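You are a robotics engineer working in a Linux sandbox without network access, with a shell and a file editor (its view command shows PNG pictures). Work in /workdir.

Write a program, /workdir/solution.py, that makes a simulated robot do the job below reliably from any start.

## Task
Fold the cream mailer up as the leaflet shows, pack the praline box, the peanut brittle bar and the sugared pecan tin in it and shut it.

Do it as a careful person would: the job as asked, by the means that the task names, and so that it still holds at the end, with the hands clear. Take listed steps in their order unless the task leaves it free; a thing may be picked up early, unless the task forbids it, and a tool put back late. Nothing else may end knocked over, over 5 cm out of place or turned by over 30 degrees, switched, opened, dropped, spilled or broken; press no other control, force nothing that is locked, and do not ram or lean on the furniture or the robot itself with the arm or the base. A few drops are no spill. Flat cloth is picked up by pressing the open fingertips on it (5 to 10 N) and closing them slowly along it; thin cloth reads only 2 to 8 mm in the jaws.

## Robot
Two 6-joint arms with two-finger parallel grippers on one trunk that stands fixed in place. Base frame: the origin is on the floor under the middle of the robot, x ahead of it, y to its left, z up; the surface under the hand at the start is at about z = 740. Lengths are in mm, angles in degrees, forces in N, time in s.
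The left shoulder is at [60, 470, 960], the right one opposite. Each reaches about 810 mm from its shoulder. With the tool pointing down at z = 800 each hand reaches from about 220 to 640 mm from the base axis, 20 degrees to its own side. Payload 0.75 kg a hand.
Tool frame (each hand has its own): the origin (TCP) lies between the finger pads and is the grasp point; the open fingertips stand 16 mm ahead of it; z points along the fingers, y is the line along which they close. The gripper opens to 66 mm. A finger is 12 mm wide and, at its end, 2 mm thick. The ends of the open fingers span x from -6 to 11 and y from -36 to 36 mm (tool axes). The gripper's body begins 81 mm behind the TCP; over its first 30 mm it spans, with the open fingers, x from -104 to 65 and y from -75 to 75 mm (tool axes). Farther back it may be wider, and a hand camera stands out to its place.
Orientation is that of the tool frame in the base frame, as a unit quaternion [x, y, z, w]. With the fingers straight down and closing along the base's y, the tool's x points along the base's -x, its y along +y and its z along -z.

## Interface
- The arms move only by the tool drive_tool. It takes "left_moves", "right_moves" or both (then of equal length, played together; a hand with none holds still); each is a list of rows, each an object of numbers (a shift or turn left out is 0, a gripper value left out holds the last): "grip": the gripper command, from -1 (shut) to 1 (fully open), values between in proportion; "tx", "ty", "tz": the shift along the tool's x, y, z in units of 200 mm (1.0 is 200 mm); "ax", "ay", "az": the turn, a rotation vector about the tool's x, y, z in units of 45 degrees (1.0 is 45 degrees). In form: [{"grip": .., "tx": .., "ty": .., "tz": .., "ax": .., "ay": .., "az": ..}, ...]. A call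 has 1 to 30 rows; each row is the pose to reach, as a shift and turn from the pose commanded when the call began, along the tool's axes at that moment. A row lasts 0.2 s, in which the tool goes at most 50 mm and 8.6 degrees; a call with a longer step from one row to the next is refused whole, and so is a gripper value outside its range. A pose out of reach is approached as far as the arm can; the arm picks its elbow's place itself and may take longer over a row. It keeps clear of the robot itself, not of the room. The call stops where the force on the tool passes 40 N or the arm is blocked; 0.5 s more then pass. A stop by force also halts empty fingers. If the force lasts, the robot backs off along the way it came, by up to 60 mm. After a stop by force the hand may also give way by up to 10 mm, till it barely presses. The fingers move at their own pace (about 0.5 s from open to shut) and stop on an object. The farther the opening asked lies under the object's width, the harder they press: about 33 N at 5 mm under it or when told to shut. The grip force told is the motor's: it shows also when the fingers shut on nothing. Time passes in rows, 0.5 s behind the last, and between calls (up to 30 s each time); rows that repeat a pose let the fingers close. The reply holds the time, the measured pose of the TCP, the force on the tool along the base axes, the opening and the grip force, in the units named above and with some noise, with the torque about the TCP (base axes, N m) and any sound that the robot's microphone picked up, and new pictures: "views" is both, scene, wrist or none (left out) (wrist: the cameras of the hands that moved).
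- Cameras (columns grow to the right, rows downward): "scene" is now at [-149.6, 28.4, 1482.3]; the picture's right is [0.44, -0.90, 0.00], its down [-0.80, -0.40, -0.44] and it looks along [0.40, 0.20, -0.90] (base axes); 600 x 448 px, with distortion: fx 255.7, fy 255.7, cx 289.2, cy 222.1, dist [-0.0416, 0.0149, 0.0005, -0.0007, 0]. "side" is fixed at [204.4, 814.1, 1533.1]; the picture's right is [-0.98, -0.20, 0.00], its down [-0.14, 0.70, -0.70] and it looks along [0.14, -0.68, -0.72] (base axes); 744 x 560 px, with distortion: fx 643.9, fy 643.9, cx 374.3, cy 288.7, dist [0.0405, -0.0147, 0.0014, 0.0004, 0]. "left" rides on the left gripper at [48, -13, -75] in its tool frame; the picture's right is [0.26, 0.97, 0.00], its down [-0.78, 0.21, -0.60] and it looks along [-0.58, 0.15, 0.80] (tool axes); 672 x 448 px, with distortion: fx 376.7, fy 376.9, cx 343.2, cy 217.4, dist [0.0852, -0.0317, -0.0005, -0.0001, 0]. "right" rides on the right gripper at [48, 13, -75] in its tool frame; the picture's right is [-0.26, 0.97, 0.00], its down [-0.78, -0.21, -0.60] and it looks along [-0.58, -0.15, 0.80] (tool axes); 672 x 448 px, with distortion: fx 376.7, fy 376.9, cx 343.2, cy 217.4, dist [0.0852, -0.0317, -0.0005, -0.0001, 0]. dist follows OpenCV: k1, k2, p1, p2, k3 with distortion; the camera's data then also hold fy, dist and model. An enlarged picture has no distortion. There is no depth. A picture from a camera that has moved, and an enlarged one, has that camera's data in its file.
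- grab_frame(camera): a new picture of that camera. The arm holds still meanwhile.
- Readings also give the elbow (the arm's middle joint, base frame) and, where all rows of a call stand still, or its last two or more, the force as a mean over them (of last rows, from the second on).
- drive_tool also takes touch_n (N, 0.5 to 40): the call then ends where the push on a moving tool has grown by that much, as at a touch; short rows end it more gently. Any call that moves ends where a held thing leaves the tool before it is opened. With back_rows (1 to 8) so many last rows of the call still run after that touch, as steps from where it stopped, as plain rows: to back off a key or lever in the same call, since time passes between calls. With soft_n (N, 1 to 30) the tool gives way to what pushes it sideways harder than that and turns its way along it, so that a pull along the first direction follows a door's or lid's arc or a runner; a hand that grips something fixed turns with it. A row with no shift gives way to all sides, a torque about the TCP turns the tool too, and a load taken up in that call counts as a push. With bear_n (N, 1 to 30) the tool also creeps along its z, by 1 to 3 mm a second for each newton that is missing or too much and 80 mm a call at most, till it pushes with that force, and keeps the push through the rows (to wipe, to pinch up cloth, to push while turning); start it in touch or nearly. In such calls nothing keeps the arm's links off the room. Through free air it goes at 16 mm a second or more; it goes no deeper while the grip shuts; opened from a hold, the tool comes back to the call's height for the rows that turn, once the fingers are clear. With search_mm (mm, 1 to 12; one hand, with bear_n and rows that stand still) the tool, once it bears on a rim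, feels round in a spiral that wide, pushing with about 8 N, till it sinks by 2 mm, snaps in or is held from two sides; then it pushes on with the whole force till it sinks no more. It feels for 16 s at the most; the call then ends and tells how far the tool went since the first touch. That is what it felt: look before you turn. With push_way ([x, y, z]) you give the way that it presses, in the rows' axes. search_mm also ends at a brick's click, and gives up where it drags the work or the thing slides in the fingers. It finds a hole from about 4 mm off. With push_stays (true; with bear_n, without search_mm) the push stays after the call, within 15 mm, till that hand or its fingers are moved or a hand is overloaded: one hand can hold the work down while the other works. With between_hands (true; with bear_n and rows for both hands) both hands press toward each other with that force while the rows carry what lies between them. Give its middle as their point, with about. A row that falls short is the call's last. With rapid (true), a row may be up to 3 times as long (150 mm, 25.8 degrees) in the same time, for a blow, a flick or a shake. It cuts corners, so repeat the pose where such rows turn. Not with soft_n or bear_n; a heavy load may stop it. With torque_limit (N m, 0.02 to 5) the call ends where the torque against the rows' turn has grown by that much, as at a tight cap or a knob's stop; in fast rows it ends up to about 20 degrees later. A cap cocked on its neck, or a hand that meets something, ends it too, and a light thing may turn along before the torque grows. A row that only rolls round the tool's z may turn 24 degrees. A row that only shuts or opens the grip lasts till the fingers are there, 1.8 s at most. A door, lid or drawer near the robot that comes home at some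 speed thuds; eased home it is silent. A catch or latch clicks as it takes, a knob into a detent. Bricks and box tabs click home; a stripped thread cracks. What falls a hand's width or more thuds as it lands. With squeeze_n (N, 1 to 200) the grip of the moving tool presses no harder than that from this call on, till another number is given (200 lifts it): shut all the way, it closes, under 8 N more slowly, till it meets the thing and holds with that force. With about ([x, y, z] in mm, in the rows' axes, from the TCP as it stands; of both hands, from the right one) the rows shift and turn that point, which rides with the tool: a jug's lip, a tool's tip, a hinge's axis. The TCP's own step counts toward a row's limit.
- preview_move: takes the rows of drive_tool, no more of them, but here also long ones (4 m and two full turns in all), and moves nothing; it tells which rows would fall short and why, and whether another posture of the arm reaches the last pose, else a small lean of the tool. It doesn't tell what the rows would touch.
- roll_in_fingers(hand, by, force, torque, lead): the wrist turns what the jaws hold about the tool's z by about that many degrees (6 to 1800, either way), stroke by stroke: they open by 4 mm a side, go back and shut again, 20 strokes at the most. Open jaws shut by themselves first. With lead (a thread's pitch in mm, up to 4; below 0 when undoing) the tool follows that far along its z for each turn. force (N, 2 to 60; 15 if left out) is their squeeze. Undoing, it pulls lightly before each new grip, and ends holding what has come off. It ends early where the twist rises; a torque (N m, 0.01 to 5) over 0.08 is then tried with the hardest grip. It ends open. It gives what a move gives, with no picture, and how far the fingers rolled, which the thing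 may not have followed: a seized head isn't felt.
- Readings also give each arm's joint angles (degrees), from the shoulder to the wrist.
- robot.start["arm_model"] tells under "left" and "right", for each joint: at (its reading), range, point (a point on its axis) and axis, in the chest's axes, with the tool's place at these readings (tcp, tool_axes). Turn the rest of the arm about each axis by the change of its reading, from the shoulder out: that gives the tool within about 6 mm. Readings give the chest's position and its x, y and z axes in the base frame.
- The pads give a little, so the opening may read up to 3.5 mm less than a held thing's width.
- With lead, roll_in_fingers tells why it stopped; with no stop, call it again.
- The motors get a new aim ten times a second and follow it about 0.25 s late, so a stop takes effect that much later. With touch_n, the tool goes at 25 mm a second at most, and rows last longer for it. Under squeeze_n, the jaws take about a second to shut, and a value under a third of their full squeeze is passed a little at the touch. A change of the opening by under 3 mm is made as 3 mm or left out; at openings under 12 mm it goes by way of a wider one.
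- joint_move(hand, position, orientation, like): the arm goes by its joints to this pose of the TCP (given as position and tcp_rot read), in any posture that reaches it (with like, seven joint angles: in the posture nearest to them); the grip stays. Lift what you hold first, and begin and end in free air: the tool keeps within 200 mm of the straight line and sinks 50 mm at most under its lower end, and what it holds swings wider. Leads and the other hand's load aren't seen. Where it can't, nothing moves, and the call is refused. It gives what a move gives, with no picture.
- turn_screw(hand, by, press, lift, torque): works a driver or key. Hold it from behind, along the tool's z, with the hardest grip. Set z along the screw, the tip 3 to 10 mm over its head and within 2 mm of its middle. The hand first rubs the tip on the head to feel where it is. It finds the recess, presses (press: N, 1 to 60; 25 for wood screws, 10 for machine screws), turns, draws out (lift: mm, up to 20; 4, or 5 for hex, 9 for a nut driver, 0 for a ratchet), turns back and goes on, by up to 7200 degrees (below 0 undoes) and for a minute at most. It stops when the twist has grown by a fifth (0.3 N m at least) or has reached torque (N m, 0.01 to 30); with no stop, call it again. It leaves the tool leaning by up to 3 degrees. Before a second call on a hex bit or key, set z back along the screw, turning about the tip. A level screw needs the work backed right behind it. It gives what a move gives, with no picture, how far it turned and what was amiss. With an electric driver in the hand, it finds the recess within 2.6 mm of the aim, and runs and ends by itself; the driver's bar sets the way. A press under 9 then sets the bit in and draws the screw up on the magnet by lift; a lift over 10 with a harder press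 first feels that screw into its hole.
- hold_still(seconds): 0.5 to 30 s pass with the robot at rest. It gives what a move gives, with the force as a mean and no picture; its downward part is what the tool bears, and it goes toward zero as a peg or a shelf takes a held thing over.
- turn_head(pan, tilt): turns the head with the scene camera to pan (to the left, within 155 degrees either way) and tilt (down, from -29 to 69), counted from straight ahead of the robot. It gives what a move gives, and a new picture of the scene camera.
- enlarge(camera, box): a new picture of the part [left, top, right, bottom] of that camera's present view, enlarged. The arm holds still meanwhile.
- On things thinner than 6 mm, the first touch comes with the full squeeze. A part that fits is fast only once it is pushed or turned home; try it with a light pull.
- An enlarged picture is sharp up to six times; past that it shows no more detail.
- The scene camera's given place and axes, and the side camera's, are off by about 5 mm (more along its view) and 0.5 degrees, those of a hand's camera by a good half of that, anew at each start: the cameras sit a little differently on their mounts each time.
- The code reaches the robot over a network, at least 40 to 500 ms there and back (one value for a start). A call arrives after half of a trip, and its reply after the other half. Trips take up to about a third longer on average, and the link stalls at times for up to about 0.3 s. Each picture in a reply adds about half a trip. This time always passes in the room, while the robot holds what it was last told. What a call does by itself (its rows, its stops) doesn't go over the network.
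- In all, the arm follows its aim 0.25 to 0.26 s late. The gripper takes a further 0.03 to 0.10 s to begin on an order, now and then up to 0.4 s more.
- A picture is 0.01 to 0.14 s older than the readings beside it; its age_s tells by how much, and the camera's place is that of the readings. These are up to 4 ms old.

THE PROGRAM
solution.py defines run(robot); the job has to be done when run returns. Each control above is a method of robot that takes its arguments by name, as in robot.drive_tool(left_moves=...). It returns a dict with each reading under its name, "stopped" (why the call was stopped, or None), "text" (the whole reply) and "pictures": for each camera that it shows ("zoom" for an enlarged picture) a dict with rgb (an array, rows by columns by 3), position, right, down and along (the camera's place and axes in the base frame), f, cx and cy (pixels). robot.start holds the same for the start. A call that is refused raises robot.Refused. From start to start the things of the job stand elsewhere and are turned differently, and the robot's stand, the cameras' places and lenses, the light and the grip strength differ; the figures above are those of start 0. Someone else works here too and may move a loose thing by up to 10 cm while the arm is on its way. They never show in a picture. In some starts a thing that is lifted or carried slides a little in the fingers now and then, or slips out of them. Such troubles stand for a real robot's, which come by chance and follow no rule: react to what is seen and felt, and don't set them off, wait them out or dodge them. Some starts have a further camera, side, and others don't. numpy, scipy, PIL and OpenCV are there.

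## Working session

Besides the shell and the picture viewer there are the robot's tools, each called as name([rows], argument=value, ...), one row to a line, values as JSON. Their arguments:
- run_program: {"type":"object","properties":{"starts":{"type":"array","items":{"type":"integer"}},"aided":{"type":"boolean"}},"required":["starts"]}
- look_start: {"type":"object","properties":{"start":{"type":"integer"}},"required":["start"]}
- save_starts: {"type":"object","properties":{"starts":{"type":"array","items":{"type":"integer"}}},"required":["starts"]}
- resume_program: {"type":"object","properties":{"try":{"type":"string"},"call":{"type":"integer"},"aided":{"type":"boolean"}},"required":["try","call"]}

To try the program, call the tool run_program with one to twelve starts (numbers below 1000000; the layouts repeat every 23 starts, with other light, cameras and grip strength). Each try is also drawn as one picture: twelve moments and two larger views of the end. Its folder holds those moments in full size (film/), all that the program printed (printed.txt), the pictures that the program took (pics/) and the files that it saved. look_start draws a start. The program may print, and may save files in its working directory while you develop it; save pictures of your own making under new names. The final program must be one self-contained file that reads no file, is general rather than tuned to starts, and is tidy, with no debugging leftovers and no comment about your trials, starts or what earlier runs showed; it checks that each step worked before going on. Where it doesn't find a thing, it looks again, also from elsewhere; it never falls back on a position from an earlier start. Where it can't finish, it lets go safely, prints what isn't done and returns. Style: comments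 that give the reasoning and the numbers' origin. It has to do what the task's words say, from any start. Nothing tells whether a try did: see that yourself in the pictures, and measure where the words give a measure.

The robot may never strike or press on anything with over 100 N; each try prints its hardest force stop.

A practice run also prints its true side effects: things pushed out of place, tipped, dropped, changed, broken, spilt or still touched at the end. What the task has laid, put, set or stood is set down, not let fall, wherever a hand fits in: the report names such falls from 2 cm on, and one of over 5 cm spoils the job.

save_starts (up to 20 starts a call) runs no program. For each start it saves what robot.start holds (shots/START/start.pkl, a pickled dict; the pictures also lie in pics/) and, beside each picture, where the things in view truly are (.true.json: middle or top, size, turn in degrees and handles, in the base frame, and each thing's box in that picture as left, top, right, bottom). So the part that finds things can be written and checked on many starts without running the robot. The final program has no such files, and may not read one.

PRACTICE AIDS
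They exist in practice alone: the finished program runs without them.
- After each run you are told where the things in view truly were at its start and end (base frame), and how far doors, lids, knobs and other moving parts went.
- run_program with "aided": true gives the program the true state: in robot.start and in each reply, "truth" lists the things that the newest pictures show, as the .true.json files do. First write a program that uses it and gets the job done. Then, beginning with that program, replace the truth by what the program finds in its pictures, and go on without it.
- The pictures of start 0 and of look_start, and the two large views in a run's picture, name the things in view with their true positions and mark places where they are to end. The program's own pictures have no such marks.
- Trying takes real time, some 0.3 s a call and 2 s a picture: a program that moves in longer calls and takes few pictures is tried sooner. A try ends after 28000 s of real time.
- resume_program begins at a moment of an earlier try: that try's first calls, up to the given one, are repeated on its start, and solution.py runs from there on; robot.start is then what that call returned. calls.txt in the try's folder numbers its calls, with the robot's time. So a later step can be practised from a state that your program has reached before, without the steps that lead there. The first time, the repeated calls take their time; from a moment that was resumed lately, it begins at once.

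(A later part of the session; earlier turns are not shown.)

run_program(starts=[23,24,25,28,29,32,38,39,41,45], aided=true)

```text
start 23: the program ran to its end; ended at 1277 s after 981 calls; force stops 0; side effects: none; picture: runs/063_start23/film.png
truly, at the start (base frame, mm): cream mailer middle [423.0, 87.0, 741.0], turned 103.0 degrees; praline box middle [403.0, 437.0, 748.0], turned 63.0 degrees; cream mailer inside top [419.0, 86.0, 743.0], turned 103.0 degrees; peanut brittle bar middle [350.0, -135.0, 748.0], turned -164.0 degrees; sugared pecan tin middle [234.0, -153.0, 748.0], turned -90.0 degrees; cream mailer right back ear middle [327.0, 177.0, 741.0], turned to 0.0 degrees (shut 90.0, open 0.0); cream mailer right lid wing middle [255.0, 157.0, 741.0], turned to 0.0 degrees (shut 90.0, open 0.0); cream mailer right outer wall middle [396.0, 209.0, 741.0], turned to -0.0 degrees (shut 90.0, open 0.0); cream mailer right wall top middle [388.0, 243.0, 741.0], turned to -0.0 degrees (shut 90.0, open 0.0); cream mailer back wall middle [349.0, 71.0, 741.0], turned to -0.0 degrees (shut 90.0, open 0.0); cream mailer left lid wing middle [301.0, -47.0, 741.0], turned to 0.0 degrees (shut 90.0, open 0.0); cream mailer lid middle [277.0, 54.0, 741.0], turned to -0.0 degrees (shut 90.0, open 0.0); cream mailer right inner wall middle [381.0, 276.0, 741.0], turned to -0.0 degrees (shut 90.0, open 0.0); cream mailer left back ear middle [375.0, -35.0, 741.0], turned to 0.0 degrees (shut 90.0, open 0.0); cream mailer right front ear middle [471.0, 210.0, 741.0], turned to -0.0 degrees (shut 90.0, open 0.0); cream mailer tuck flap middle [209.0, 39.0, 741.0], turned to -0.0 degrees (shut 90.0, open 0.0)
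truly, at the end (base frame, mm): cream mailer middle [365.0, 3.0, 741.0], turned -91.0 degrees; praline box middle [403.0, 437.0, 748.0], turned 63.0 degrees; cream mailer inside top [369.0, 3.0, 743.0], turned -91.0 degrees; peanut brittle bar middle [401.0, -354.0, 748.0], turned 167.0 degrees; sugared pecan tin middle [376.0, -449.0, 748.0], turned -147.0 degrees; cream mailer left wall top middle [366.0, 93.0, 805.0], turned to 80.1 degrees (shut 90.0, open 0.0); cream mailer right wall top middle [364.0, -87.0, 805.0], turned to 83.2 degrees (shut 90.0, open 0.0); cream mailer left front ear middle [341.0, 93.0, 772.0], turned to 89.3 degrees (shut 90.0, open 0.0); cream mailer left outer wall middle [366.0, 97.0, 773.0], turned to 89.6 degrees (shut 90.0, open 0.0); cream mailer left lid wing middle [465.0, 107.0, 831.0], turned to 0.0 degrees (shut 90.0, open 0.0); cream mailer left inner wall middle [366.0, 89.0, 775.0], turned to 99.1 degrees (shut 90.0, open 0.0); cream mailer right lid wing middle [463.0, -103.0, 831.0], turned to 0.1 degrees (shut 90.0, open 0.0); cream mailer right front ear middle [339.0, -87.0, 772.0], turned to 89.3 degrees (shut 90.0, open 0.0)
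truly, parts that move: cream mailer right back ear turns from 90 (shut) to 0 (open) degrees: 0 at the start, -1.2 to 135.8 on the way, 89.1 at the end; cream mailer right lid wing turns from 90 (shut) to 0 (open) degrees: 0 at the start, 0 to 0.2 on the way, 0.1 at the end; cream mailer right outer wall turns from 90 (shut) to 0 (open) degrees: -0 at the start, -0 to 90.5 on the way, 89.6 at the end; cream mailer right wall top turns from 90 (shut) to 0 (open) degrees: -0 at the start, -0 to 91.2 on the way, 83.2 at the end; cream mailer back wall turns from 90 (shut) to 0 (open) degrees: -0 at the start, -0 to 140.6 on the way, 58.9 at the end; cream mailer left lid wing turns from 90 (shut) to 0 (open) degrees: 0 at the start, 0 to 0.1 on the way, 0 at the end; cream mailer lid turns from 90 (shut) to 0 (open) degrees: -0 at the start, -1.8 to 7.8 on the way, -0.9 at the end; cream mailer right inner wall turns from 90 (shut) to 0 (open) degrees: -0 at the start, -0 to 110.1 on the way, 96.1 at the end
again: crease the back wall #229
again: pack the praline box #722
again: pack the praline box #876
Trying to pack the praline box: the left hand feels nothing under it
again: pack the praline box #981
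stopped at pack the praline box

start 24: the program ran to its end; ended at 1078 s after 788 calls; force stops 0; side effects: none; picture: runs/063_start24/film.png
truly, at the start (base frame, mm): cream mailer middle [366.0, -117.0, 741.0], turned -70.0 degrees; praline box middle [508.0, 364.0, 748.0], turned 168.0 degrees; cream mailer inside top [370.0, -116.0, 743.0], turned -70.0 degrees; peanut brittle bar middle [544.0, -358.0, 748.0], turned 175.0 degrees; sugared pecan tin middle [301.0, -341.0, 748.0], turned -105.0 degrees; cream mailer right outer wall middle [408.0, -235.0, 741.0], turned to -0.0 degrees (shut 90.0, open 0.0); cream mailer right wall top middle [420.0, -268.0, 741.0], turned to -0.0 degrees (shut 90.0, open 0.0); cream mailer right front ear middle [333.0, -244.0, 741.0], turned to -0.0 degrees (shut 90.0, open 0.0); cream mailer right inner wall middle [431.0, -299.0, 741.0], turned to -0.0 degrees (shut 90.0, open 0.0); cream mailer right back ear middle [472.0, -195.0, 741.0], turned to 0.0 degrees (shut 90.0, open 0.0); cream mailer front wall middle [296.0, -142.0, 741.0], turned to 0.0 degrees (shut 90.0, open 0.0); cream mailer left wall top middle [313.0, 34.0, 741.0], turned to -0.0 degrees (shut 90.0, open 0.0); cream mailer left outer wall middle [325.0, 1.0, 741.0], turned to -0.0 degrees (shut 90.0, open 0.0); cream mailer left inner wall middle [301.0, 66.0, 741.0], turned to -0.0 degrees (shut 90.0, open 0.0); cream mailer left back ear middle [399.0, 10.0, 741.0], turned to 0.0 degrees (shut 90.0, open 0.0); cream mailer back wall middle [438.0, -92.0, 741.0], turned to -0.0 degrees (shut 90.0, open 0.0)
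truly, at the end (base frame, mm): cream mailer middle [363.0, 5.0, 741.0], turned -85.0 degrees; praline box middle [508.0, 364.0, 748.0], turned 168.0 degrees; cream mailer inside top [367.0, 5.0, 743.0], turned -85.0 degrees; peanut brittle bar middle [386.0, -411.0, 748.0], turned 172.0 degrees; sugared pecan tin middle [301.0, -341.0, 748.0], turned -105.0 degrees; cream mailer left wall top middle [355.0, 95.0, 805.0], turned to 83.0 degrees (shut 90.0, open 0.0); cream mailer left lid wing middle [453.0, 118.0, 830.0], turned to 0.0 degrees (shut 90.0, open 0.0); cream mailer left outer wall middle [355.0, 98.0, 773.0], turned to 89.6 degrees (shut 90.0, open 0.0); cream mailer right wall top middle [371.0, -85.0, 805.0], turned to 84.4 degrees (shut 90.0, open 0.0); cream mailer left front ear middle [330.0, 93.0, 772.0], turned to 89.3 degrees (shut 90.0, open 0.0); cream mailer left inner wall middle [356.0, 91.0, 775.0], turned to 96.3 degrees (shut 90.0, open 0.0); cream mailer right front ear middle [345.0, -87.0, 772.0], turned to 89.3 degrees (shut 90.0, open 0.0); cream mailer left back ear middle [399.0, 99.0, 777.0], turned to 89.1 degrees (shut 90.0, open 0.0)
truly, parts that move: cream mailer right outer wall turns from 90 (shut) to 0 (open) degrees: -0 at the start, -0 to 90.4 on the way, 89.5 at the end; cream mailer right wall top turns from 90 (shut) to 0 (open) degrees: -0 at the start, -0 to 92.7 on the way, 84.4 at the end; cream mailer right front ear turns from 90 (shut) to 0 (open) degrees: -0 at the start, -14.9 to 138.7 on the way, 89.3 at the end; cream mailer right inner wall turns from 90 (shut) to 0 (open) degrees: -0 at the start, -0 to 110.3 on the way, 94.9 at the end; cream mailer right back ear turns from 90 (shut) to 0 (open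) degrees: 0 at the start, -1.2 to 134.7 on the way, 89.1 at the end; cream mailer front wall turns from 90 (shut) to 0 (open) degrees: 0 at the start, 0 to 142.1 on the way, 89.4 at the end; cream mailer left wall top turns from 90 (shut) to 0 (open) degrees: -0 at the start, -0 to 90.2 on the way, 83 at the end; cream mailer left outer wall turns from 90 (shut) to 0 (open) degrees: -0 at the start, -0 to 90.4 on the way, 89.6 at the end
again: pack the praline box #623
Trying to pack the praline box: the left hand feels nothing under it
again: pack the praline box #679
Trying to pack the praline box: the left hand feels nothing under it
again: pack the praline box #788
stopped at pack the praline box

start 25: the program ran to its end; ended at 762 s after 564 calls; force stops 2, the hardest at 47 N; side effects: none; picture: runs/063_start25/film.png
truly, at the start (base frame, mm): cream mailer middle [393.0, 25.0, 741.0], turned -55.0 degrees; praline box middle [513.0, 268.0, 748.0], turned -62.0 degrees; cream mailer inside top [397.0, 27.0, 743.0], turned -55.0 degrees; peanut brittle bar middle [635.0, -218.0, 748.0], turned 145.0 degrees; sugared pecan tin middle [400.0, -270.0, 748.0], turned -157.0 degrees; cream mailer left outer wall middle [321.0, 127.0, 741.0], turned to -0.0 degrees (shut 90.0, open 0.0); cream mailer left wall top middle [301.0, 156.0, 741.0], turned to -0.0 degrees (shut 90.0, open 0.0); cream mailer left back ear middle [391.0, 157.0, 741.0], turned to 0.0 degrees (shut 90.0, open 0.0); cream mailer left front ear middle [270.0, 71.0, 741.0], turned to -0.0 degrees (shut 90.0, open 0.0); cream mailer left inner wall middle [281.0, 183.0, 741.0], turned to -0.0 degrees (shut 90.0, open 0.0); cream mailer back wall middle [455.0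, 69.0, 741.0], turned to -0.0 degrees (shut 90.0, open 0.0); cream mailer front wall middle [332.0, -18.0, 741.0], turned to 0.0 degrees (shut 90.0, open 0.0); cream mailer left lid wing middle [454.0, 196.0, 741.0], turned to 0.0 degrees (shut 90.0, open 0.0); cream mailer lid middle [515.0, 112.0, 741.0], turned to -0.0 degrees (shut 90.0, open 0.0); cream mailer right front ear middle [396.0, -106.0, 741.0], turned to -0.0 degrees (shut 90.0, open 0.0); cream mailer right back ear middle [517.0, -21.0, 741.0], turned to 0.0 degrees (shut 90.0, open 0.0)
truly, at the end (base frame, mm): cream mailer middle [387.0, -6.0, 741.0], turned -90.0 degrees; praline box middle [403.0, 347.0, 748.0], turned -38.0 degrees; cream mailer inside top [391.0, -6.0, 743.0], turned -90.0 degrees; peanut brittle bar middle [635.0, -218.0, 748.0], turned 145.0 degrees; sugared pecan tin middle [400.0, -352.0, 748.0], turned -169.0 degrees; cream mailer left wall top middle [388.0, 132.0, 789.0], turned to 58.2 degrees (shut 90.0, open 0.0); cream mailer left inner wall middle [388.0, 110.0, 815.0], turned to 30.0 degrees (shut 90.0, open 0.0); cream mailer right wall top middle [387.0, -96.0, 805.0], turned to 81.0 degrees (shut 90.0, open 0.0); cream mailer right lid wing middle [466.0, -111.0, 840.0], turned to 0.1 degrees (shut 90.0, open 0.0); cream mailer left outer wall middle [388.0, 110.0, 764.0], turned to 44.2 degrees (shut 90.0, open 0.0); cream mailer right front ear middle [361.0, -96.0, 772.0], turned to 89.3 degrees (shut 90.0, open 0.0); cream mailer right outer wall middle [387.0, -99.0, 773.0], turned to 89.6 degrees (shut 90.0, open 0.0); cream mailer left lid wing middle [467.0, 98.0, 840.0], turned to 0.0 degrees (shut 90.0, open 0.0); cream mailer left front ear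 middle [362.0, 86.0, 772.0], turned to 83.2 degrees (shut 90.0, open 0.0); cream mailer right inner wall middle [387.0, -92.0, 775.0], turned to 98.3 degrees (shut 90.0, open 0.0)
truly, parts that move: cream mailer left outer wall turns from 90 (shut) to 0 (open) degrees: -0 at the start, -0 to 90.4 on the way, 44.2 at the end; cream mailer left wall top turns from 90 (shut) to 0 (open) degrees: -0 at the start, -0 to 88 on the way, 58.2 at the end; cream mailer left back ear turns from 90 (shut) to 0 (open) degrees: 0 at the start, -9.9 to 135 on the way, 78.1 at the end; cream mailer left front ear turns from 90 (shut) to 0 (open) degrees: -0 at the start, -14.8 to 137.5 on the way, 83.2 at the end; cream mailer left inner wall turns from 90 (shut) to 0 (open) degrees: -0 at the start, -0 to 111.1 on the way, 30 at the end; cream mailer back wall turns from 90 (shut) to 0 (open) degrees: -0 at the start, -0 to 141 on the way, 70.7 at the end; cream mailer front wall turns from 90 (shut) to 0 (open) degrees: 0 at the start, 0 to 142 on the way, 88.7 at the end; cream mailer left lid wing turns from 90 (shut) to 0 (open) degrees: 0 at the start, 0 to 0 on the way, 0 at the end
again: lock the left side #518
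Trying to lock the left side: the arm was stopped: stopped in row 13 (left hand): the force on the tool passed its limit at 45 N (the readings are from after the stop); the commanded pose is now the measured one
again: lock the left side #534
Trying to lock the left side: the arm was stopped: stopped in row 16 (left hand): the force on the tool passed its limit at 47 N (the readings are from after the stop); the commanded pose is now the measured one
again: lock the left side #564
stopped at lock the left side

start 28: the program ran to its end; ended at 1080 s after 882 calls; force stops 0; side effects: none; picture: runs/063_start28/film.png
truly, at the start (base frame, mm): cream mailer middle [356.0, 12.0, 741.0], turned -109.0 degrees; praline box middle [561.0, 233.0, 748.0], turned 77.0 degrees; cream mailer inside top [360.0, 10.0, 743.0], turned -109.0 degrees; peanut brittle bar middle [530.0, -249.0, 748.0], turned 124.0 degrees; sugared pecan tin middle [449.0, -355.0, 748.0], turned 42.0 degrees; cream mailer right inner wall middle [295.0, -172.0, 741.0], turned to -0.0 degrees (shut 90.0, open 0.0); cream mailer right back ear middle [392.0, -115.0, 741.0], turned to 0.0 degrees (shut 90.0, open 0.0); cream mailer right lid wing middle [464.0, -135.0, 741.0], turned to 0.0 degrees (shut 90.0, open 0.0); cream mailer left front ear middle [321.0, 139.0, 741.0], turned to -0.0 degrees (shut 90.0, open 0.0); cream mailer right wall top middle [305.0, -140.0, 741.0], turned to -0.0 degrees (shut 90.0, open 0.0); cream mailer left outer wall middle [396.0, 130.0, 741.0], turned to -0.0 degrees (shut 90.0, open 0.0); cream mailer left wall top middle [407.0, 163.0, 741.0], turned to -0.0 degrees (shut 90.0, open 0.0); cream mailer right outer wall middle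 [317.0, -107.0, 741.0], turned to -0.0 degrees (shut 90.0, open 0.0); cream mailer front wall middle [285.0, 36.0, 741.0], turned to 0.0 degrees (shut 90.0, open 0.0); cream mailer left inner wall middle [418.0, 195.0, 741.0], turned to -0.0 degrees (shut 90.0, open 0.0); cream mailer left back ear middle [461.0, 91.0, 741.0], turned to 0.0 degrees (shut 90.0, open 0.0)
truly, at the end (base frame, mm): cream mailer middle [376.0, 6.0, 741.0], turned -94.0 degrees; praline box middle [561.0, 233.0, 748.0], turned 77.0 degrees; cream mailer inside top [380.0, 6.0, 743.0], turned -94.0 degrees; peanut brittle bar middle [530.0, -249.0, 748.0], turned 124.0 degrees; sugared pecan tin middle [449.0, -355.0, 748.0], turned 42.0 degrees; cream mailer right wall top middle [370.0, -84.0, 805.0], turned to 81.1 degrees (shut 90.0, open 0.0); cream mailer left wall top middle [382.0, 96.0, 805.0], turned to 82.7 degrees (shut 90.0, open 0.0); cream mailer right lid wing middle [469.0, -105.0, 829.0], turned to 0.1 degrees (shut 90.0, open 0.0); cream mailer left front ear middle [357.0, 98.0, 771.0], turned to 89.3 degrees (shut 90.0, open 0.0); cream mailer right outer wall middle [370.0, -87.0, 773.0], turned to 89.6 degrees (shut 90.0, open 0.0); cream mailer right front ear middle [345.0, -82.0, 771.0], turned to 89.3 degrees (shut 90.0, open 0.0); cream mailer left outer wall middle [382.0, 99.0, 773.0], turned to 89.6 degrees (shut 90.0, open 0.0)
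truly, parts that move: cream mailer right inner wall turns from 90 (shut) to 0 (open) degrees: -0 at the start, -0 to 111 on the way, 98.1 at the end; cream mailer right back ear turns from 90 (shut) to 0 (open) degrees: 0 at the start, -1.2 to 137.7 on the way, 89.1 at the end; cream mailer right lid wing turns from 90 (shut) to 0 (open) degrees: 0 at the start, 0 to 0.1 on the way, 0.1 at the end; cream mailer left front ear turns from 90 (shut) to 0 (open) degrees: -0 at the start, -10.3 to 142.2 on the way, 89.3 at the end; cream mailer right wall top turns from 90 (shut) to 0 (open) degrees: -0 at the start, -0 to 93 on the way, 81.1 at the end; cream mailer left outer wall turns from 90 (shut) to 0 (open) degrees: -0 at the start, -0 to 90.4 on the way, 89.6 at the end; cream mailer left wall top turns from 90 (shut) to 0 (open) degrees: -0 at the start, -0 to 93.8 on the way, 82.7 at the end; cream mailer right outer wall turns from 90 (shut) to 0 (open) degrees: -0 at the start, -0 to 90.5 on the way, 89.6 at the end
again: pack the praline box #576
again: pack the praline box #732
again: pack the praline box #882
stopped at pack the praline box

start 29: the program ran to its end; ended at 1040 s after 853 calls; force stops 0; side effects: none; picture: runs/063_start29/film.png
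truly, at the start (base frame, mm): cream mailer middle [323.0, 45.0, 741.0], turned -109.0 degrees; praline box middle [503.0, 301.0, 748.0], turned -162.0 degrees; cream mailer inside top [327.0, 44.0, 743.0], turned -109.0 degrees; peanut brittle bar middle [404.0, -244.0, 748.0], turned -141.0 degrees; sugared pecan tin middle [536.0, -156.0, 748.0], turned -4.0 degrees; cream mailer right inner wall middle [261.0, -138.0, 741.0], turned to -0.0 degrees (shut 90.0, open 0.0); cream mailer right wall top middle [272.0, -106.0, 741.0], turned to -0.0 degrees (shut 90.0, open 0.0); cream mailer left outer wall middle [364.0, 163.0, 741.0], turned to -0.0 degrees (shut 90.0, open 0.0); cream mailer right back ear middle [358.0, -82.0, 741.0], turned to 0.0 degrees (shut 90.0, open 0.0); cream mailer left front ear middle [289.0, 172.0, 741.0], turned to -0.0 degrees (shut 90.0, open 0.0); cream mailer right outer wall middle [283.0, -73.0, 741.0], turned to -0.0 degrees (shut 90.0, open 0.0); cream mailer left wall top middle [375.0, 196.0, 741.0], turned to -0.0 degrees (shut 90.0, open 0.0); cream mailer front wall middle [252.0, 69.0, 741.0], turned to -0.0 degrees (shut 90.0, open 0.0); cream mailer left back ear middle [429.0, 124.0, 741.0], turned to 0.0 degrees (shut 90.0, open 0.0); cream mailer right lid wing middle [430.0, -102.0, 741.0], turned to 0.0 degrees (shut 90.0, open 0.0); cream mailer back wall middle [395.0, 20.0, 741.0], turned to -0.0 degrees (shut 90.0, open 0.0)
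truly, at the end (base frame, mm): cream mailer middle [361.0, -5.0, 741.0], turned -94.0 degrees; praline box middle [503.0, 301.0, 748.0], turned -162.0 degrees; cream mailer inside top [365.0, -6.0, 743.0], turned -94.0 degrees; peanut brittle bar middle [399.0, -350.0, 748.0], turned -155.0 degrees; sugared pecan tin middle [442.0, -449.0, 748.0], turned -34.0 degrees; cream mailer right wall top middle [355.0, -95.0, 805.0], turned to 88.0 degrees (shut 90.0, open 0.0); cream mailer right lid wing middle [454.0, -117.0, 830.0], turned to 0.1 degrees (shut 90.0, open 0.0); cream mailer right outer wall middle [355.0, -99.0, 773.0], turned to 89.5 degrees (shut 90.0, open 0.0); cream mailer right front ear middle [330.0, -94.0, 772.0], turned to 89.3 degrees (shut 90.0, open 0.0); cream mailer left wall top middle [368.0, 85.0, 805.0], turned to 81.0 degrees (shut 90.0, open 0.0); cream mailer right inner wall middle [355.0, -92.0, 774.0], turned to 91.3 degrees (shut 90.0, open 0.0); cream mailer right back ear middle [399.0, -98.0, 777.0], turned to 89.1 degrees (shut 90.0, open 0.0); cream mailer left front ear middle [343.0, 86.0, 772.0], turned to 89.3 degrees (shut 90.0, open 0.0)
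truly, parts that move: cream mailer right inner wall turns from 90 (shut) to 0 (open) degrees: -0 at the start, -0 to 111 on the way, 91.3 at the end; cream mailer right wall top turns from 90 (shut) to 0 (open) degrees: -0 at the start, -0 to 90.5 on the way, 88 at the end; cream mailer left outer wall turns from 90 (shut) to 0 (open) degrees: -0 at the start, -0 to 90.5 on the way, 89.6 at the end; cream mailer right back ear turns from 90 (shut) to 0 (open) degrees: 0 at the start, -1.2 to 135.7 on the way, 89.1 at the end; cream mailer left front ear turns from 90 (shut) to 0 (open) degrees: -0 at the start, -19.5 to 138.6 on the way, 89.3 at the end; cream mailer right outer wall turns from 90 (shut) to 0 (open) degrees: -0 at the start, -0 to 90.4 on the way, 89.5 at the end; cream mailer left wall top turns from 90 (shut) to 0 (open) degrees: -0 at the start, -0 to 92.8 on the way, 81 at the end; cream mailer front wall turns from 90 (shut) to 0 (open) degrees: -0 at the start, -0 to 143.4 on the way, 89.4 at the end
Trying to pack the praline box: the right hand feels nothing under it
again: pack the praline box #537
again: pack the praline box #695
Trying to pack the praline box: the right hand feels nothing under it
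again: pack the praline box #853
stopped at pack the praline box

start 32: the program ran to its end; ended at 819 s after 438 calls; force stops 2, the hardest at 48 N; side effects: none; picture: runs/063_start32/film.png
truly, at the start (base frame, mm): cream mailer middle [379.0, -192.0, 741.0], turned -64.0 degrees; praline box middle [528.0, 174.0, 748.0], turned -74.0 degrees; cream mailer inside top [383.0, -190.0, 743.0], turned -64.0 degrees; peanut brittle bar middle [637.0, -479.0, 748.0], turned 50.0 degrees; sugared pecan tin middle [351.0, -407.0, 748.0], turned 122.0 degrees; cream mailer left inner wall middle [293.0, -18.0, 741.0], turned to -0.0 degrees (shut 90.0, open 0.0); cream mailer left wall top middle [308.0, -48.0, 741.0], turned to -0.0 degrees (shut 90.0, open 0.0); cream mailer left outer wall middle [324.0, -80.0, 741.0], turned to -0.0 degrees (shut 90.0, open 0.0); cream mailer left back ear middle [397.0, -61.0, 741.0], turned to 0.0 degrees (shut 90.0, open 0.0); cream mailer left front ear middle [265.0, -127.0, 741.0], turned to -0.0 degrees (shut 90.0, open 0.0); cream mailer left lid wing middle [466.0, -32.0, 741.0], turned to 0.0 degrees (shut 90.0, open 0.0); cream mailer back wall middle [447.0, -158.0, 741.0], turned to -0.0 degrees (shut 90.0, open 0.0); cream mailer front wall middle [311.0, -225.0, 741.0], turned to 0.0 degrees (shut 90.0, open 0.0); cream mailer right front ear middle [361.0, -322.0, 741.0], turned to -0.0 degrees (shut 90.0, open 0.0); cream mailer lid middle [513.0, -126.0, 741.0], turned to -0.0 degrees (shut 90.0, open 0.0); cream mailer right outer wall middle [434.0, -304.0, 741.0], turned to -0.0 degrees (shut 90.0, open 0.0)
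truly, at the end (base frame, mm): cream mailer middle [388.0, -6.0, 741.0], turned -90.0 degrees; praline box middle [404.0, 349.0, 748.0], turned -60.0 degrees; cream mailer inside top [392.0, -6.0, 743.0], turned -90.0 degrees; peanut brittle bar middle [637.0, -479.0, 748.0], turned 50.0 degrees; sugared pecan tin middle [343.0, -430.0, 748.0], turned 118.0 degrees; cream mailer left inner wall middle [389.0, 188.0, 742.0], turned to -0.0 degrees (shut 90.0, open 0.0); cream mailer right wall top middle [387.0, -140.0, 791.0], turned to 66.7 degrees (shut 90.0, open 0.0); cream mailer right inner wall middle [387.0, -122.0, 820.0], turned to 9.3 degrees (shut 90.0, open 0.0); cream mailer left wall top middle [389.0, 154.0, 742.0], turned to 0.0 degrees (shut 90.0, open 0.0); cream mailer right outer wall middle [387.0, -121.0, 765.0], turned to 47.4 degrees (shut 90.0, open 0.0); cream mailer right lid wing middle [459.0, -111.0, 842.0], turned to 0.1 degrees (shut 90.0, open 0.0); cream mailer right front ear middle [358.0, -98.0, 774.0], turned to 83.4 degrees (shut 90.0, open 0.0); cream mailer left outer wall middle [389.0, 119.0, 742.0], turned to 0.0 degrees (shut 90.0, open 0.0); cream mailer left lid wing middle [461.0, 98.0, 842.0], turned to 0.0 degrees (shut 90.0, open 0.0)
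truly, parts that move: cream mailer left inner wall turns from 90 (shut) to 0 (open) degrees: -0 at the start, -0 to -0 on the way, -0 at the end; cream mailer left wall top turns from 90 (shut) to 0 (open) degrees: -0 at the start, -0 to 0.1 on the way, 0 at the end; cream mailer left outer wall turns from 90 (shut) to 0 (open) degrees: -0 at the start, -0 to 1.3 on the way, 0 at the end; cream mailer left back ear turns from 90 (shut) to 0 (open) degrees: 0 at the start, -10.4 to 137 on the way, 80 at the end; cream mailer left front ear turns from 90 (shut) to 0 (open) degrees: -0 at the start, -5.9 to 143.3 on the way, 83.9 at the end; cream mailer left lid wing turns from 90 (shut) to 0 (open) degrees: 0 at the start, 0 to 0 on the way, 0 at the end; cream mailer back wall turns from 90 (shut) to 0 (open) degrees: -0 at the start, -0 to 141.3 on the way, 74.3 at the end; cream mailer front wall turns from 90 (shut) to 0 (open) degrees: 0 at the start, 0 to 137.7 on the way, 81.8 at the end
again: lock the right side #395
Trying to lock the right side: the arm was stopped: stopped in row 13 (right hand): the force on the tool passed its limit at 48 N (the readings are from after the stop); the commanded pose is now the measured one
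again: lock the right side #411
Trying to lock the right side: the arm was stopped: stopped in row 18 (right hand): the force on the tool passed its limit at 47 N (the readings are from after the stop); the commanded pose is now the measured one
again: lock the right side #438
stopped at lock the right side

start 38: the program ran to its end; ended at 534 s after 454 calls; force stops 0; side effects: none; picture: runs/063_start38/film.png
truly, at the start (base frame, mm): cream mailer middle [421.0, -21.0, 742.0], turned 31.0 degrees; praline box middle [407.0, 278.0, 748.0], turned 45.0 degrees; cream mailer inside top [418.0, -18.0, 743.0], turned 31.0 degrees; peanut brittle bar middle [431.0, -277.0, 748.0], turned 109.0 degrees; sugared pecan tin middle [423.0, -421.0, 748.0], turned -123.0 degrees; cream mailer back wall middle [381.0, 43.0, 741.0], turned to 0.0 degrees (shut 90.0, open 0.0); cream mailer lid middle [343.0, 106.0, 742.0], turned to 0.0 degrees (shut 90.0, open 0.0); cream mailer left back ear middle [289.0, -15.0, 741.0], turned to 0.0 degrees (shut 90.0, open 0.0); cream mailer left lid wing middle [254.0, 51.0, 742.0], turned to 0.0 degrees (shut 90.0, open 0.0); cream mailer tuck flap middle [306.0, 166.0, 742.0], turned to -0.0 degrees (shut 90.0, open 0.0); cream mailer right lid wing middle [433.0, 160.0, 742.0], turned to 0.0 degrees (shut 90.0, open 0.0); cream mailer right back ear middle [475.0, 98.0, 741.0], turned to -0.0 degrees (shut 90.0, open 0.0); cream mailer left outer wall middle [314.0, -86.0, 742.0], turned to 0.0 degrees (shut 90.0, open 0.0); cream mailer left wall top middle [284.0, -104.0, 742.0], turned to 0.0 degrees (shut 90.0, open 0.0); cream mailer right outer wall middle [527.0, 44.0, 742.0], turned to -0.0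 degrees (shut 90.0, open 0.0); cream mailer front wall middle [460.0, -86.0, 742.0], turned to -0.0 degrees (shut 90.0, open 0.0)
truly, at the end (base frame, mm): cream mailer middle [417.0, -71.0, 742.0], turned -26.0 degrees; praline box middle [396.0, 346.0, 748.0], turned 76.0 degrees; cream mailer inside top [419.0, -68.0, 743.0], turned -26.0 degrees; peanut brittle bar middle [384.0, -318.0, 748.0], turned -173.0 degrees; sugared pecan tin middle [423.0, -421.0, 748.0], turned -123.0 degrees; cream mailer front wall middle [384.0, -139.0, 742.0], turned to 0.0 degrees (shut 90.0, open 0.0); cream mailer right front ear middle [482.0, -186.0, 742.0], turned to 0.0 degrees (shut 90.0, open 0.0)
truly, parts that move: cream mailer back wall turns from 90 (shut) to 0 (open) degrees: 0 at the start, 0 to 0 on the way, -0 at the end; cream mailer lid turns from 90 (shut) to 0 (open) degrees: 0 at the start, 0 to 0 on the way, 0 at the end; cream mailer left back ear turns from 90 (shut) to 0 (open) degrees: 0 at the start, 0 to 0.1 on the way, 0.1 at the end; cream mailer left lid wing turns from 90 (shut) to 0 (open) degrees: 0 at the start, 0 to 0.1 on the way, 0.1 at the end; cream mailer tuck flap turns from 90 (shut) to 0 (open) degrees: -0 at the start, -0 to -0 on the way, 0 at the end; cream mailer right lid wing turns from 90 (shut) to 0 (open) degrees: 0 at the start, 0 to 0 on the way, 0 at the end; cream mailer right back ear turns from 90 (shut) to 0 (open) degrees: -0 at the start, -0 to 0.1 on the way, 0.1 at the end; cream mailer left outer wall turns from 90 (shut) to 0 (open) degrees: 0 at the start, 0 to 0 on the way, 0 at the end
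Trying to lay the blank straight: the praline box does not come to lie where it can be taken
again: lay the blank straight #164
Trying to lay the blank straight: the praline box does not come to lie where it can be taken
again: lay the blank straight #283
Trying to lay the blank straight: the peanut brittle bar does not come to lie where it can be taken
again: lay the blank straight #454
stopped at lay the blank straight

start 39: the program ran to its end; ended at 1198 s after 916 calls; force stops 0; side effects: none; picture: runs/063_start39/film.png
truly, at the start (base frame, mm): cream mailer middle [350.0, 92.0, 741.0], turned -168.0 degrees; praline box middle [578.0, 393.0, 748.0], turned 176.0 degrees; cream mailer inside top [351.0, 88.0, 743.0], turned -168.0 degrees; peanut brittle bar middle [430.0, -236.0, 748.0], turned 171.0 degrees; sugared pecan tin middle [266.0, -235.0, 748.0], turned -44.0 degrees; cream mailer tuck flap middle [395.0, -123.0, 741.0], turned to -0.0 degrees (shut 90.0, open 0.0); cream mailer lid middle [381.0, -54.0, 741.0], turned to -0.0 degrees (shut 90.0, open 0.0); cream mailer right lid wing middle [278.0, -75.0, 741.0], turned to 0.0 degrees (shut 90.0, open 0.0); cream mailer front wall middle [334.0, 166.0, 741.0], turned to -0.0 degrees (shut 90.0, open 0.0); cream mailer left front ear middle [441.0, 187.0, 741.0], turned to -0.0 degrees (shut 90.0, open 0.0); cream mailer left lid wing middle [483.0, -31.0, 741.0], turned to 0.0 degrees (shut 90.0, open 0.0); cream mailer back wall middle [365.0, 18.0, 741.0], turned to -0.0 degrees (shut 90.0, open 0.0); cream mailer left outer wall middle [472.0, 118.0, 741.0], turned to -0.0 degrees (shut 90.0, open 0.0); cream mailer right front ear middle [228.0, 142.0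, 741.0], turned to -0.0 degrees (shut 90.0, open 0.0); cream mailer right back ear middle [259.0, -3.0, 741.0], turned to 0.0 degrees (shut 90.0, open 0.0); cream mailer left wall top middle [506.0, 125.0, 741.0], turned to -0.0 degrees (shut 90.0, open 0.0)
truly, at the end (base frame, mm): cream mailer middle [364.0, 2.0, 741.0], turned -89.0 degrees; praline box middle [578.0, 393.0, 748.0], turned 176.0 degrees; cream mailer inside top [368.0, 2.0, 743.0], turned -89.0 degrees; peanut brittle bar middle [398.0, -352.0, 748.0], turned 159.0 degrees; sugared pecan tin middle [357.0, -450.0, 748.0], turned -89.0 degrees; cream mailer left wall top middle [362.0, 92.0, 805.0], turned to 80.1 degrees (shut 90.0, open 0.0); cream mailer right wall top middle [366.0, -88.0, 805.0], turned to 85.5 degrees (shut 90.0, open 0.0); cream mailer left lid wing middle [462.0, 108.0, 830.0], turned to 0.3 degrees (shut 90.0, open 0.0); cream mailer left front ear middle [337.0, 92.0, 771.0], turned to 89.3 degrees (shut 90.0, open 0.0); cream mailer left outer wall middle [362.0, 95.0, 773.0], turned to 89.6 degrees (shut 90.0, open 0.0); cream mailer right front ear middle [340.0, -89.0, 771.0], turned to 89.3 degrees (shut 90.0, open 0.0); cream mailer left inner wall middle [362.0, 88.0, 775.0], turned to 99.2 degrees (shut 90.0, open 0.0); cream mailer right outer wall middle [366.0, -92.0, 773.0], turned to 89.5 degrees (shut 90.0, open 0.0)
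truly, parts that move: cream mailer tuck flap turns from 90 (shut) to 0 (open) degrees: -0 at the start, -0.3 to -0 on the way, -0.3 at the end; cream mailer lid turns from 90 (shut) to 0 (open) degrees: -0 at the start, -1.8 to 6.9 on the way, -1.7 at the end; cream mailer right lid wing turns from 90 (shut) to 0 (open) degrees: 0 at the start, 0 to 0.1 on the way, 0.1 at the end; cream mailer front wall turns from 90 (shut) to 0 (open) degrees: -0 at the start, -0 to 141.9 on the way, 89.5 at the end; cream mailer left front ear turns from 90 (shut) to 0 (open) degrees: -0 at the start, -14.6 to 145.7 on the way, 89.3 at the end; cream mailer left lid wing turns from 90 (shut) to 0 (open) degrees: 0 at the start, 0 to 0.3 on the way, 0.3 at the end; cream mailer back wall turns from 90 (shut) to 0 (open) degrees: -0 at the start, -0 to 140.3 on the way, 58.3 at the end; cream mailer left outer wall turns from 90 (shut) to 0 (open) degrees: -0 at the start, -0 to 90.3 on the way, 89.6 at the end
again: pack the praline box #657
Trying to pack the praline box: the left hand feels nothing under it
again: pack the praline box #762
again: pack the praline box #916
stopped at pack the praline box

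start 41: the program ran to its end; ended at 182 s after 158 calls; force stops 0; side effects: none; picture: runs/063_start41/film.png
truly, at the start (base frame, mm): cream mailer middle [455.0, -163.0, 741.0], turned 139.0 degrees; praline box middle [414.0, 184.0, 748.0], turned 24.0 degrees; cream mailer inside top [452.0, -166.0, 743.0], turned 139.0 degrees; peanut brittle bar middle [451.0, -441.0, 748.0], turned -73.0 degrees; sugared pecan tin middle [286.0, -382.0, 748.0], turned 117.0 degrees; cream mailer right inner wall middle [308.0, -37.0, 741.0], turned to -0.0 degrees (shut 90.0, open 0.0); cream mailer right wall top middle [334.0, -59.0, 741.0], turned to -0.0 degrees (shut 90.0, open 0.0); cream mailer right outer wall middle [360.0, -81.0, 741.0], turned to -0.0 degrees (shut 90.0, open 0.0); cream mailer tuck flap middle [312.0, -329.0, 741.0], turned to -0.0 degrees (shut 90.0, open 0.0); cream mailer right front ear middle [420.0, -36.0, 741.0], turned to -0.0 degrees (shut 90.0, open 0.0); cream mailer right back ear middle [324.0, -148.0, 741.0], turned to 0.0 degrees (shut 90.0, open 0.0); cream mailer lid middle [358.0, -276.0, 741.0], turned to -0.0 degrees (shut 90.0, open 0.0); cream mailer left lid wing middle [438.0, -343.0, 741.0], turned to 0.0 degrees (shut 90.0, open 0.0); cream mailer right lid wing middle [279.0, -207.0, 741.0], turned to 0.0 degrees (shut 90.0, open 0.0); cream mailer back wall middle [406.0, -220.0, 741.0], turned to -0.0 degrees (shut 90.0, open 0.0); cream mailer left back ear middle [490.0, -290.0, 741.0], turned to 0.0 degrees (shut 90.0, open 0.0)
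truly, at the end (base frame, mm): cream mailer middle [455.0, -163.0, 741.0], turned 139.0 degrees; praline box middle [389.0, 359.0, 748.0], turned 45.0 degrees; cream mailer inside top [452.0, -166.0, 743.0], turned 139.0 degrees; peanut brittle bar middle [410.0, -467.0, 748.0], turned 3.0 degrees; sugared pecan tin middle [284.0, -380.0, 748.0], turned 118.0 degrees; cream mailer tuck flap middle [312.0, -329.0, 741.0], turned to -0.0 degrees (shut 90.0, open 0.0); cream mailer left lid wing middle [438.0, -343.0, 741.0], turned to 0.0 degrees (shut 90.0, open 0.0); cream mailer lid middle [358.0, -276.0, 741.0], turned to -0.0 degrees (shut 90.0, open 0.0); cream mailer right lid wing middle [279.0, -207.0, 741.0], turned to 0.0 degrees (shut 90.0, open 0.0); cream mailer left back ear middle [490.0, -290.0, 741.0], turned to 0.0 degrees (shut 90.0, open 0.0); cream mailer back wall middle [406.0, -220.0, 741.0], turned to -0.0 degrees (shut 90.0, open 0.0); cream mailer right back ear middle [324.0, -148.0, 741.0], turned to 0.0 degrees (shut 90.0, open 0.0); cream mailer left outer wall middle [550.0, -244.0, 741.0], turned to -0.0 degrees (shut 90.0, open 0.0); cream mailer left wall top middle [576.0, -267.0, 741.0], turned to -0.0 degrees (shut 90.0, open 0.0); cream mailer left inner wall middle [602.0, -289.0, 741.0], turned to -0.0 degrees (shut 90.0, open 0.0)
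truly, parts that move: cream mailer right inner wall turns from 90 (shut) to 0 (open) degrees: -0 at the start, -0 to -0 on the way, -0 at the end; cream mailer right wall top turns from 90 (shut) to 0 (open) degrees: -0 at the start, -0 to -0 on the way, -0 at the end; cream mailer right outer wall turns from 90 (shut) to 0 (open) degrees: -0 at the start, -0 to -0 on the way, -0 at the end; cream mailer tuck flap turns from 90 (shut) to 0 (open) degrees: -0 at the start, -0 to -0 on the way, -0 at the end; cream mailer right front ear turns from 90 (shut) to 0 (open) degrees: -0 at the start, -0 to -0 on the way, -0 at the end; cream mailer right back ear turns from 90 (shut) to 0 (open) degrees: 0 at the start, 0 to 0 on the way, 0 at the end; cream mailer lid turns from 90 (shut) to 0 (open) degrees: -0 at the start, -0 to -0 on the way, -0 at the end; cream mailer left lid wing turns from 90 (shut) to 0 (open) degrees: 0 at the start, 0 to 0 on the way, 0 at the end
Trying to lay the blank straight: there is no free place for the sugared pecan tin
again: lay the blank straight #136
Trying to lay the blank straight: right hand would fall short: row 3, 4 (row 3: the arm would meet the robot's body; short by 4.0 mm and 0.0 degrees; no clear posture reaches the last pose from here; it does with the tool turned by [-11.0, 10.0, -3.0] degrees about the base axes)
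again: lay the blank straight #147
Trying to lay the blank straight: right hand would fall short: row 3, 4 (row 3: the arm would meet the robot's body; short by 4.0 mm and 0.0 degrees; no clear posture reaches the last pose from here; it does with the tool turned by [-11.0, 10.0, -3.0] degrees about the base axes)
again: lay the blank straight #158
stopped at lay the blank straight

start 45: the program ran to its end; ended at 1310 s after 818 calls; force stops 0; side effects: none; picture: runs/063_start45/film.png
truly, at the start (base frame, mm): cream mailer middle [323.0, 11.0, 741.0], turned -100.0 degrees; praline box middle [552.0, 235.0, 748.0], turned -106.0 degrees; cream mailer inside top [327.0, 11.0, 743.0], turned -100.0 degrees; peanut brittle bar middle [444.0, -261.0, 748.0], turned 33.0 degrees; sugared pecan tin middle [249.0, -363.0, 748.0], turned -26.0 degrees; cream mailer left outer wall middle [344.0, 134.0, 741.0], turned to -0.0 degrees (shut 90.0, open 0.0); cream mailer left back ear middle [414.0, 106.0, 741.0], turned to 0.0 degrees (shut 90.0, open 0.0); cream mailer left wall top middle [350.0, 169.0, 741.0], turned to -0.0 degrees (shut 90.0, open 0.0); cream mailer back wall middle [398.0, -2.0, 741.0], turned to -0.0 degrees (shut 90.0, open 0.0); cream mailer left front ear middle [269.0, 131.0, 741.0], turned to -0.0 degrees (shut 90.0, open 0.0); cream mailer front wall middle [249.0, 24.0, 741.0], turned to -0.0 degrees (shut 90.0, open 0.0); cream mailer left inner wall middle [356.0, 202.0, 741.0], turned to -0.0 degrees (shut 90.0, open 0.0); cream mailer left lid wing middle [487.0, 89.0, 741.0], turned to 0.0 degrees (shut 90.0, open 0.0); cream mailer lid middle [470.0, -14.0, 741.0], turned to -0.0 degrees (shut 90.0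, open 0.0); cream mailer right back ear middle [378.0, -109.0, 741.0], turned to 0.0 degrees (shut 90.0, open 0.0); cream mailer right outer wall middle [302.0, -112.0, 741.0], turned to -0.0 degrees (shut 90.0, open 0.0)
truly, at the end (base frame, mm): cream mailer middle [366.0, 4.0, 741.0], turned -87.0 degrees; praline box middle [552.0, 235.0, 748.0], turned -106.0 degrees; cream mailer inside top [370.0, 5.0, 743.0], turned -87.0 degrees; peanut brittle bar middle [403.0, -350.0, 748.0], turned 23.0 degrees; sugared pecan tin middle [249.0, -363.0, 748.0], turned -26.0 degrees; cream mailer left wall top middle [362.0, 95.0, 805.0], turned to 81.5 degrees (shut 90.0, open 0.0); cream mailer left lid wing middle [461.0, 113.0, 830.0], turned to 0.0 degrees (shut 90.0, open 0.0); cream mailer right wall top middle [370.0, -86.0, 805.0], turned to 81.2 degrees (shut 90.0, open 0.0); cream mailer left outer wall middle [362.0, 98.0, 773.0], turned to 89.6 degrees (shut 90.0, open 0.0); cream mailer left front ear middle [337.0, 93.0, 772.0], turned to 89.3 degrees (shut 90.0, open 0.0); cream mailer left inner wall middle [362.0, 91.0, 775.0], turned to 97.8 degrees (shut 90.0, open 0.0); cream mailer right front ear middle [345.0, -87.0, 772.0], turned to 89.3 degrees (shut 90.0, open 0.0); cream mailer right outer wall middle [370.0, -89.0, 773.0], turned to 89.6 degrees (shut 90.0, open 0.0)
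truly, parts that move: cream mailer left outer wall turns from 90 (shut) to 0 (open) degrees: -0 at the start, -0 to 90.4 on the way, 89.6 at the end; cream mailer left back ear turns from 90 (shut) to 0 (open) degrees: 0 at the start, -10.5 to 134.4 on the way, 89.2 at the end; cream mailer left wall top turns from 90 (shut) to 0 (open) degrees: -0 at the start, -0 to 91.5 on the way, 81.5 at the end; cream mailer back wall turns from 90 (shut) to 0 (open) degrees: -0 at the start, -0 to 141.3 on the way, 58.4 at the end; cream mailer left front ear turns from 90 (shut) to 0 (open) degrees: -0 at the start, -12.4 to 140.9 on the way, 89.3 at the end; cream mailer front wall turns from 90 (shut) to 0 (open) degrees: -0 at the start, -0 to 140.9 on the way, 89.4 at the end; cream mailer left inner wall turns from 90 (shut) to 0 (open) degrees: -0 at the start, -0 to 110.6 on the way, 97.8 at the end; cream mailer left lid wing turns from 90 (shut) to 0 (open) degrees: 0 at the start, 0 to 0 on the way, 0 at the end
again: pack the praline box #608
Trying to pack the praline box: the left hand feels nothing under it
again: pack the praline box #713
Trying to pack the praline box: the left hand feels nothing under it
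again: pack the praline box #818
stopped at pack the praline box
```

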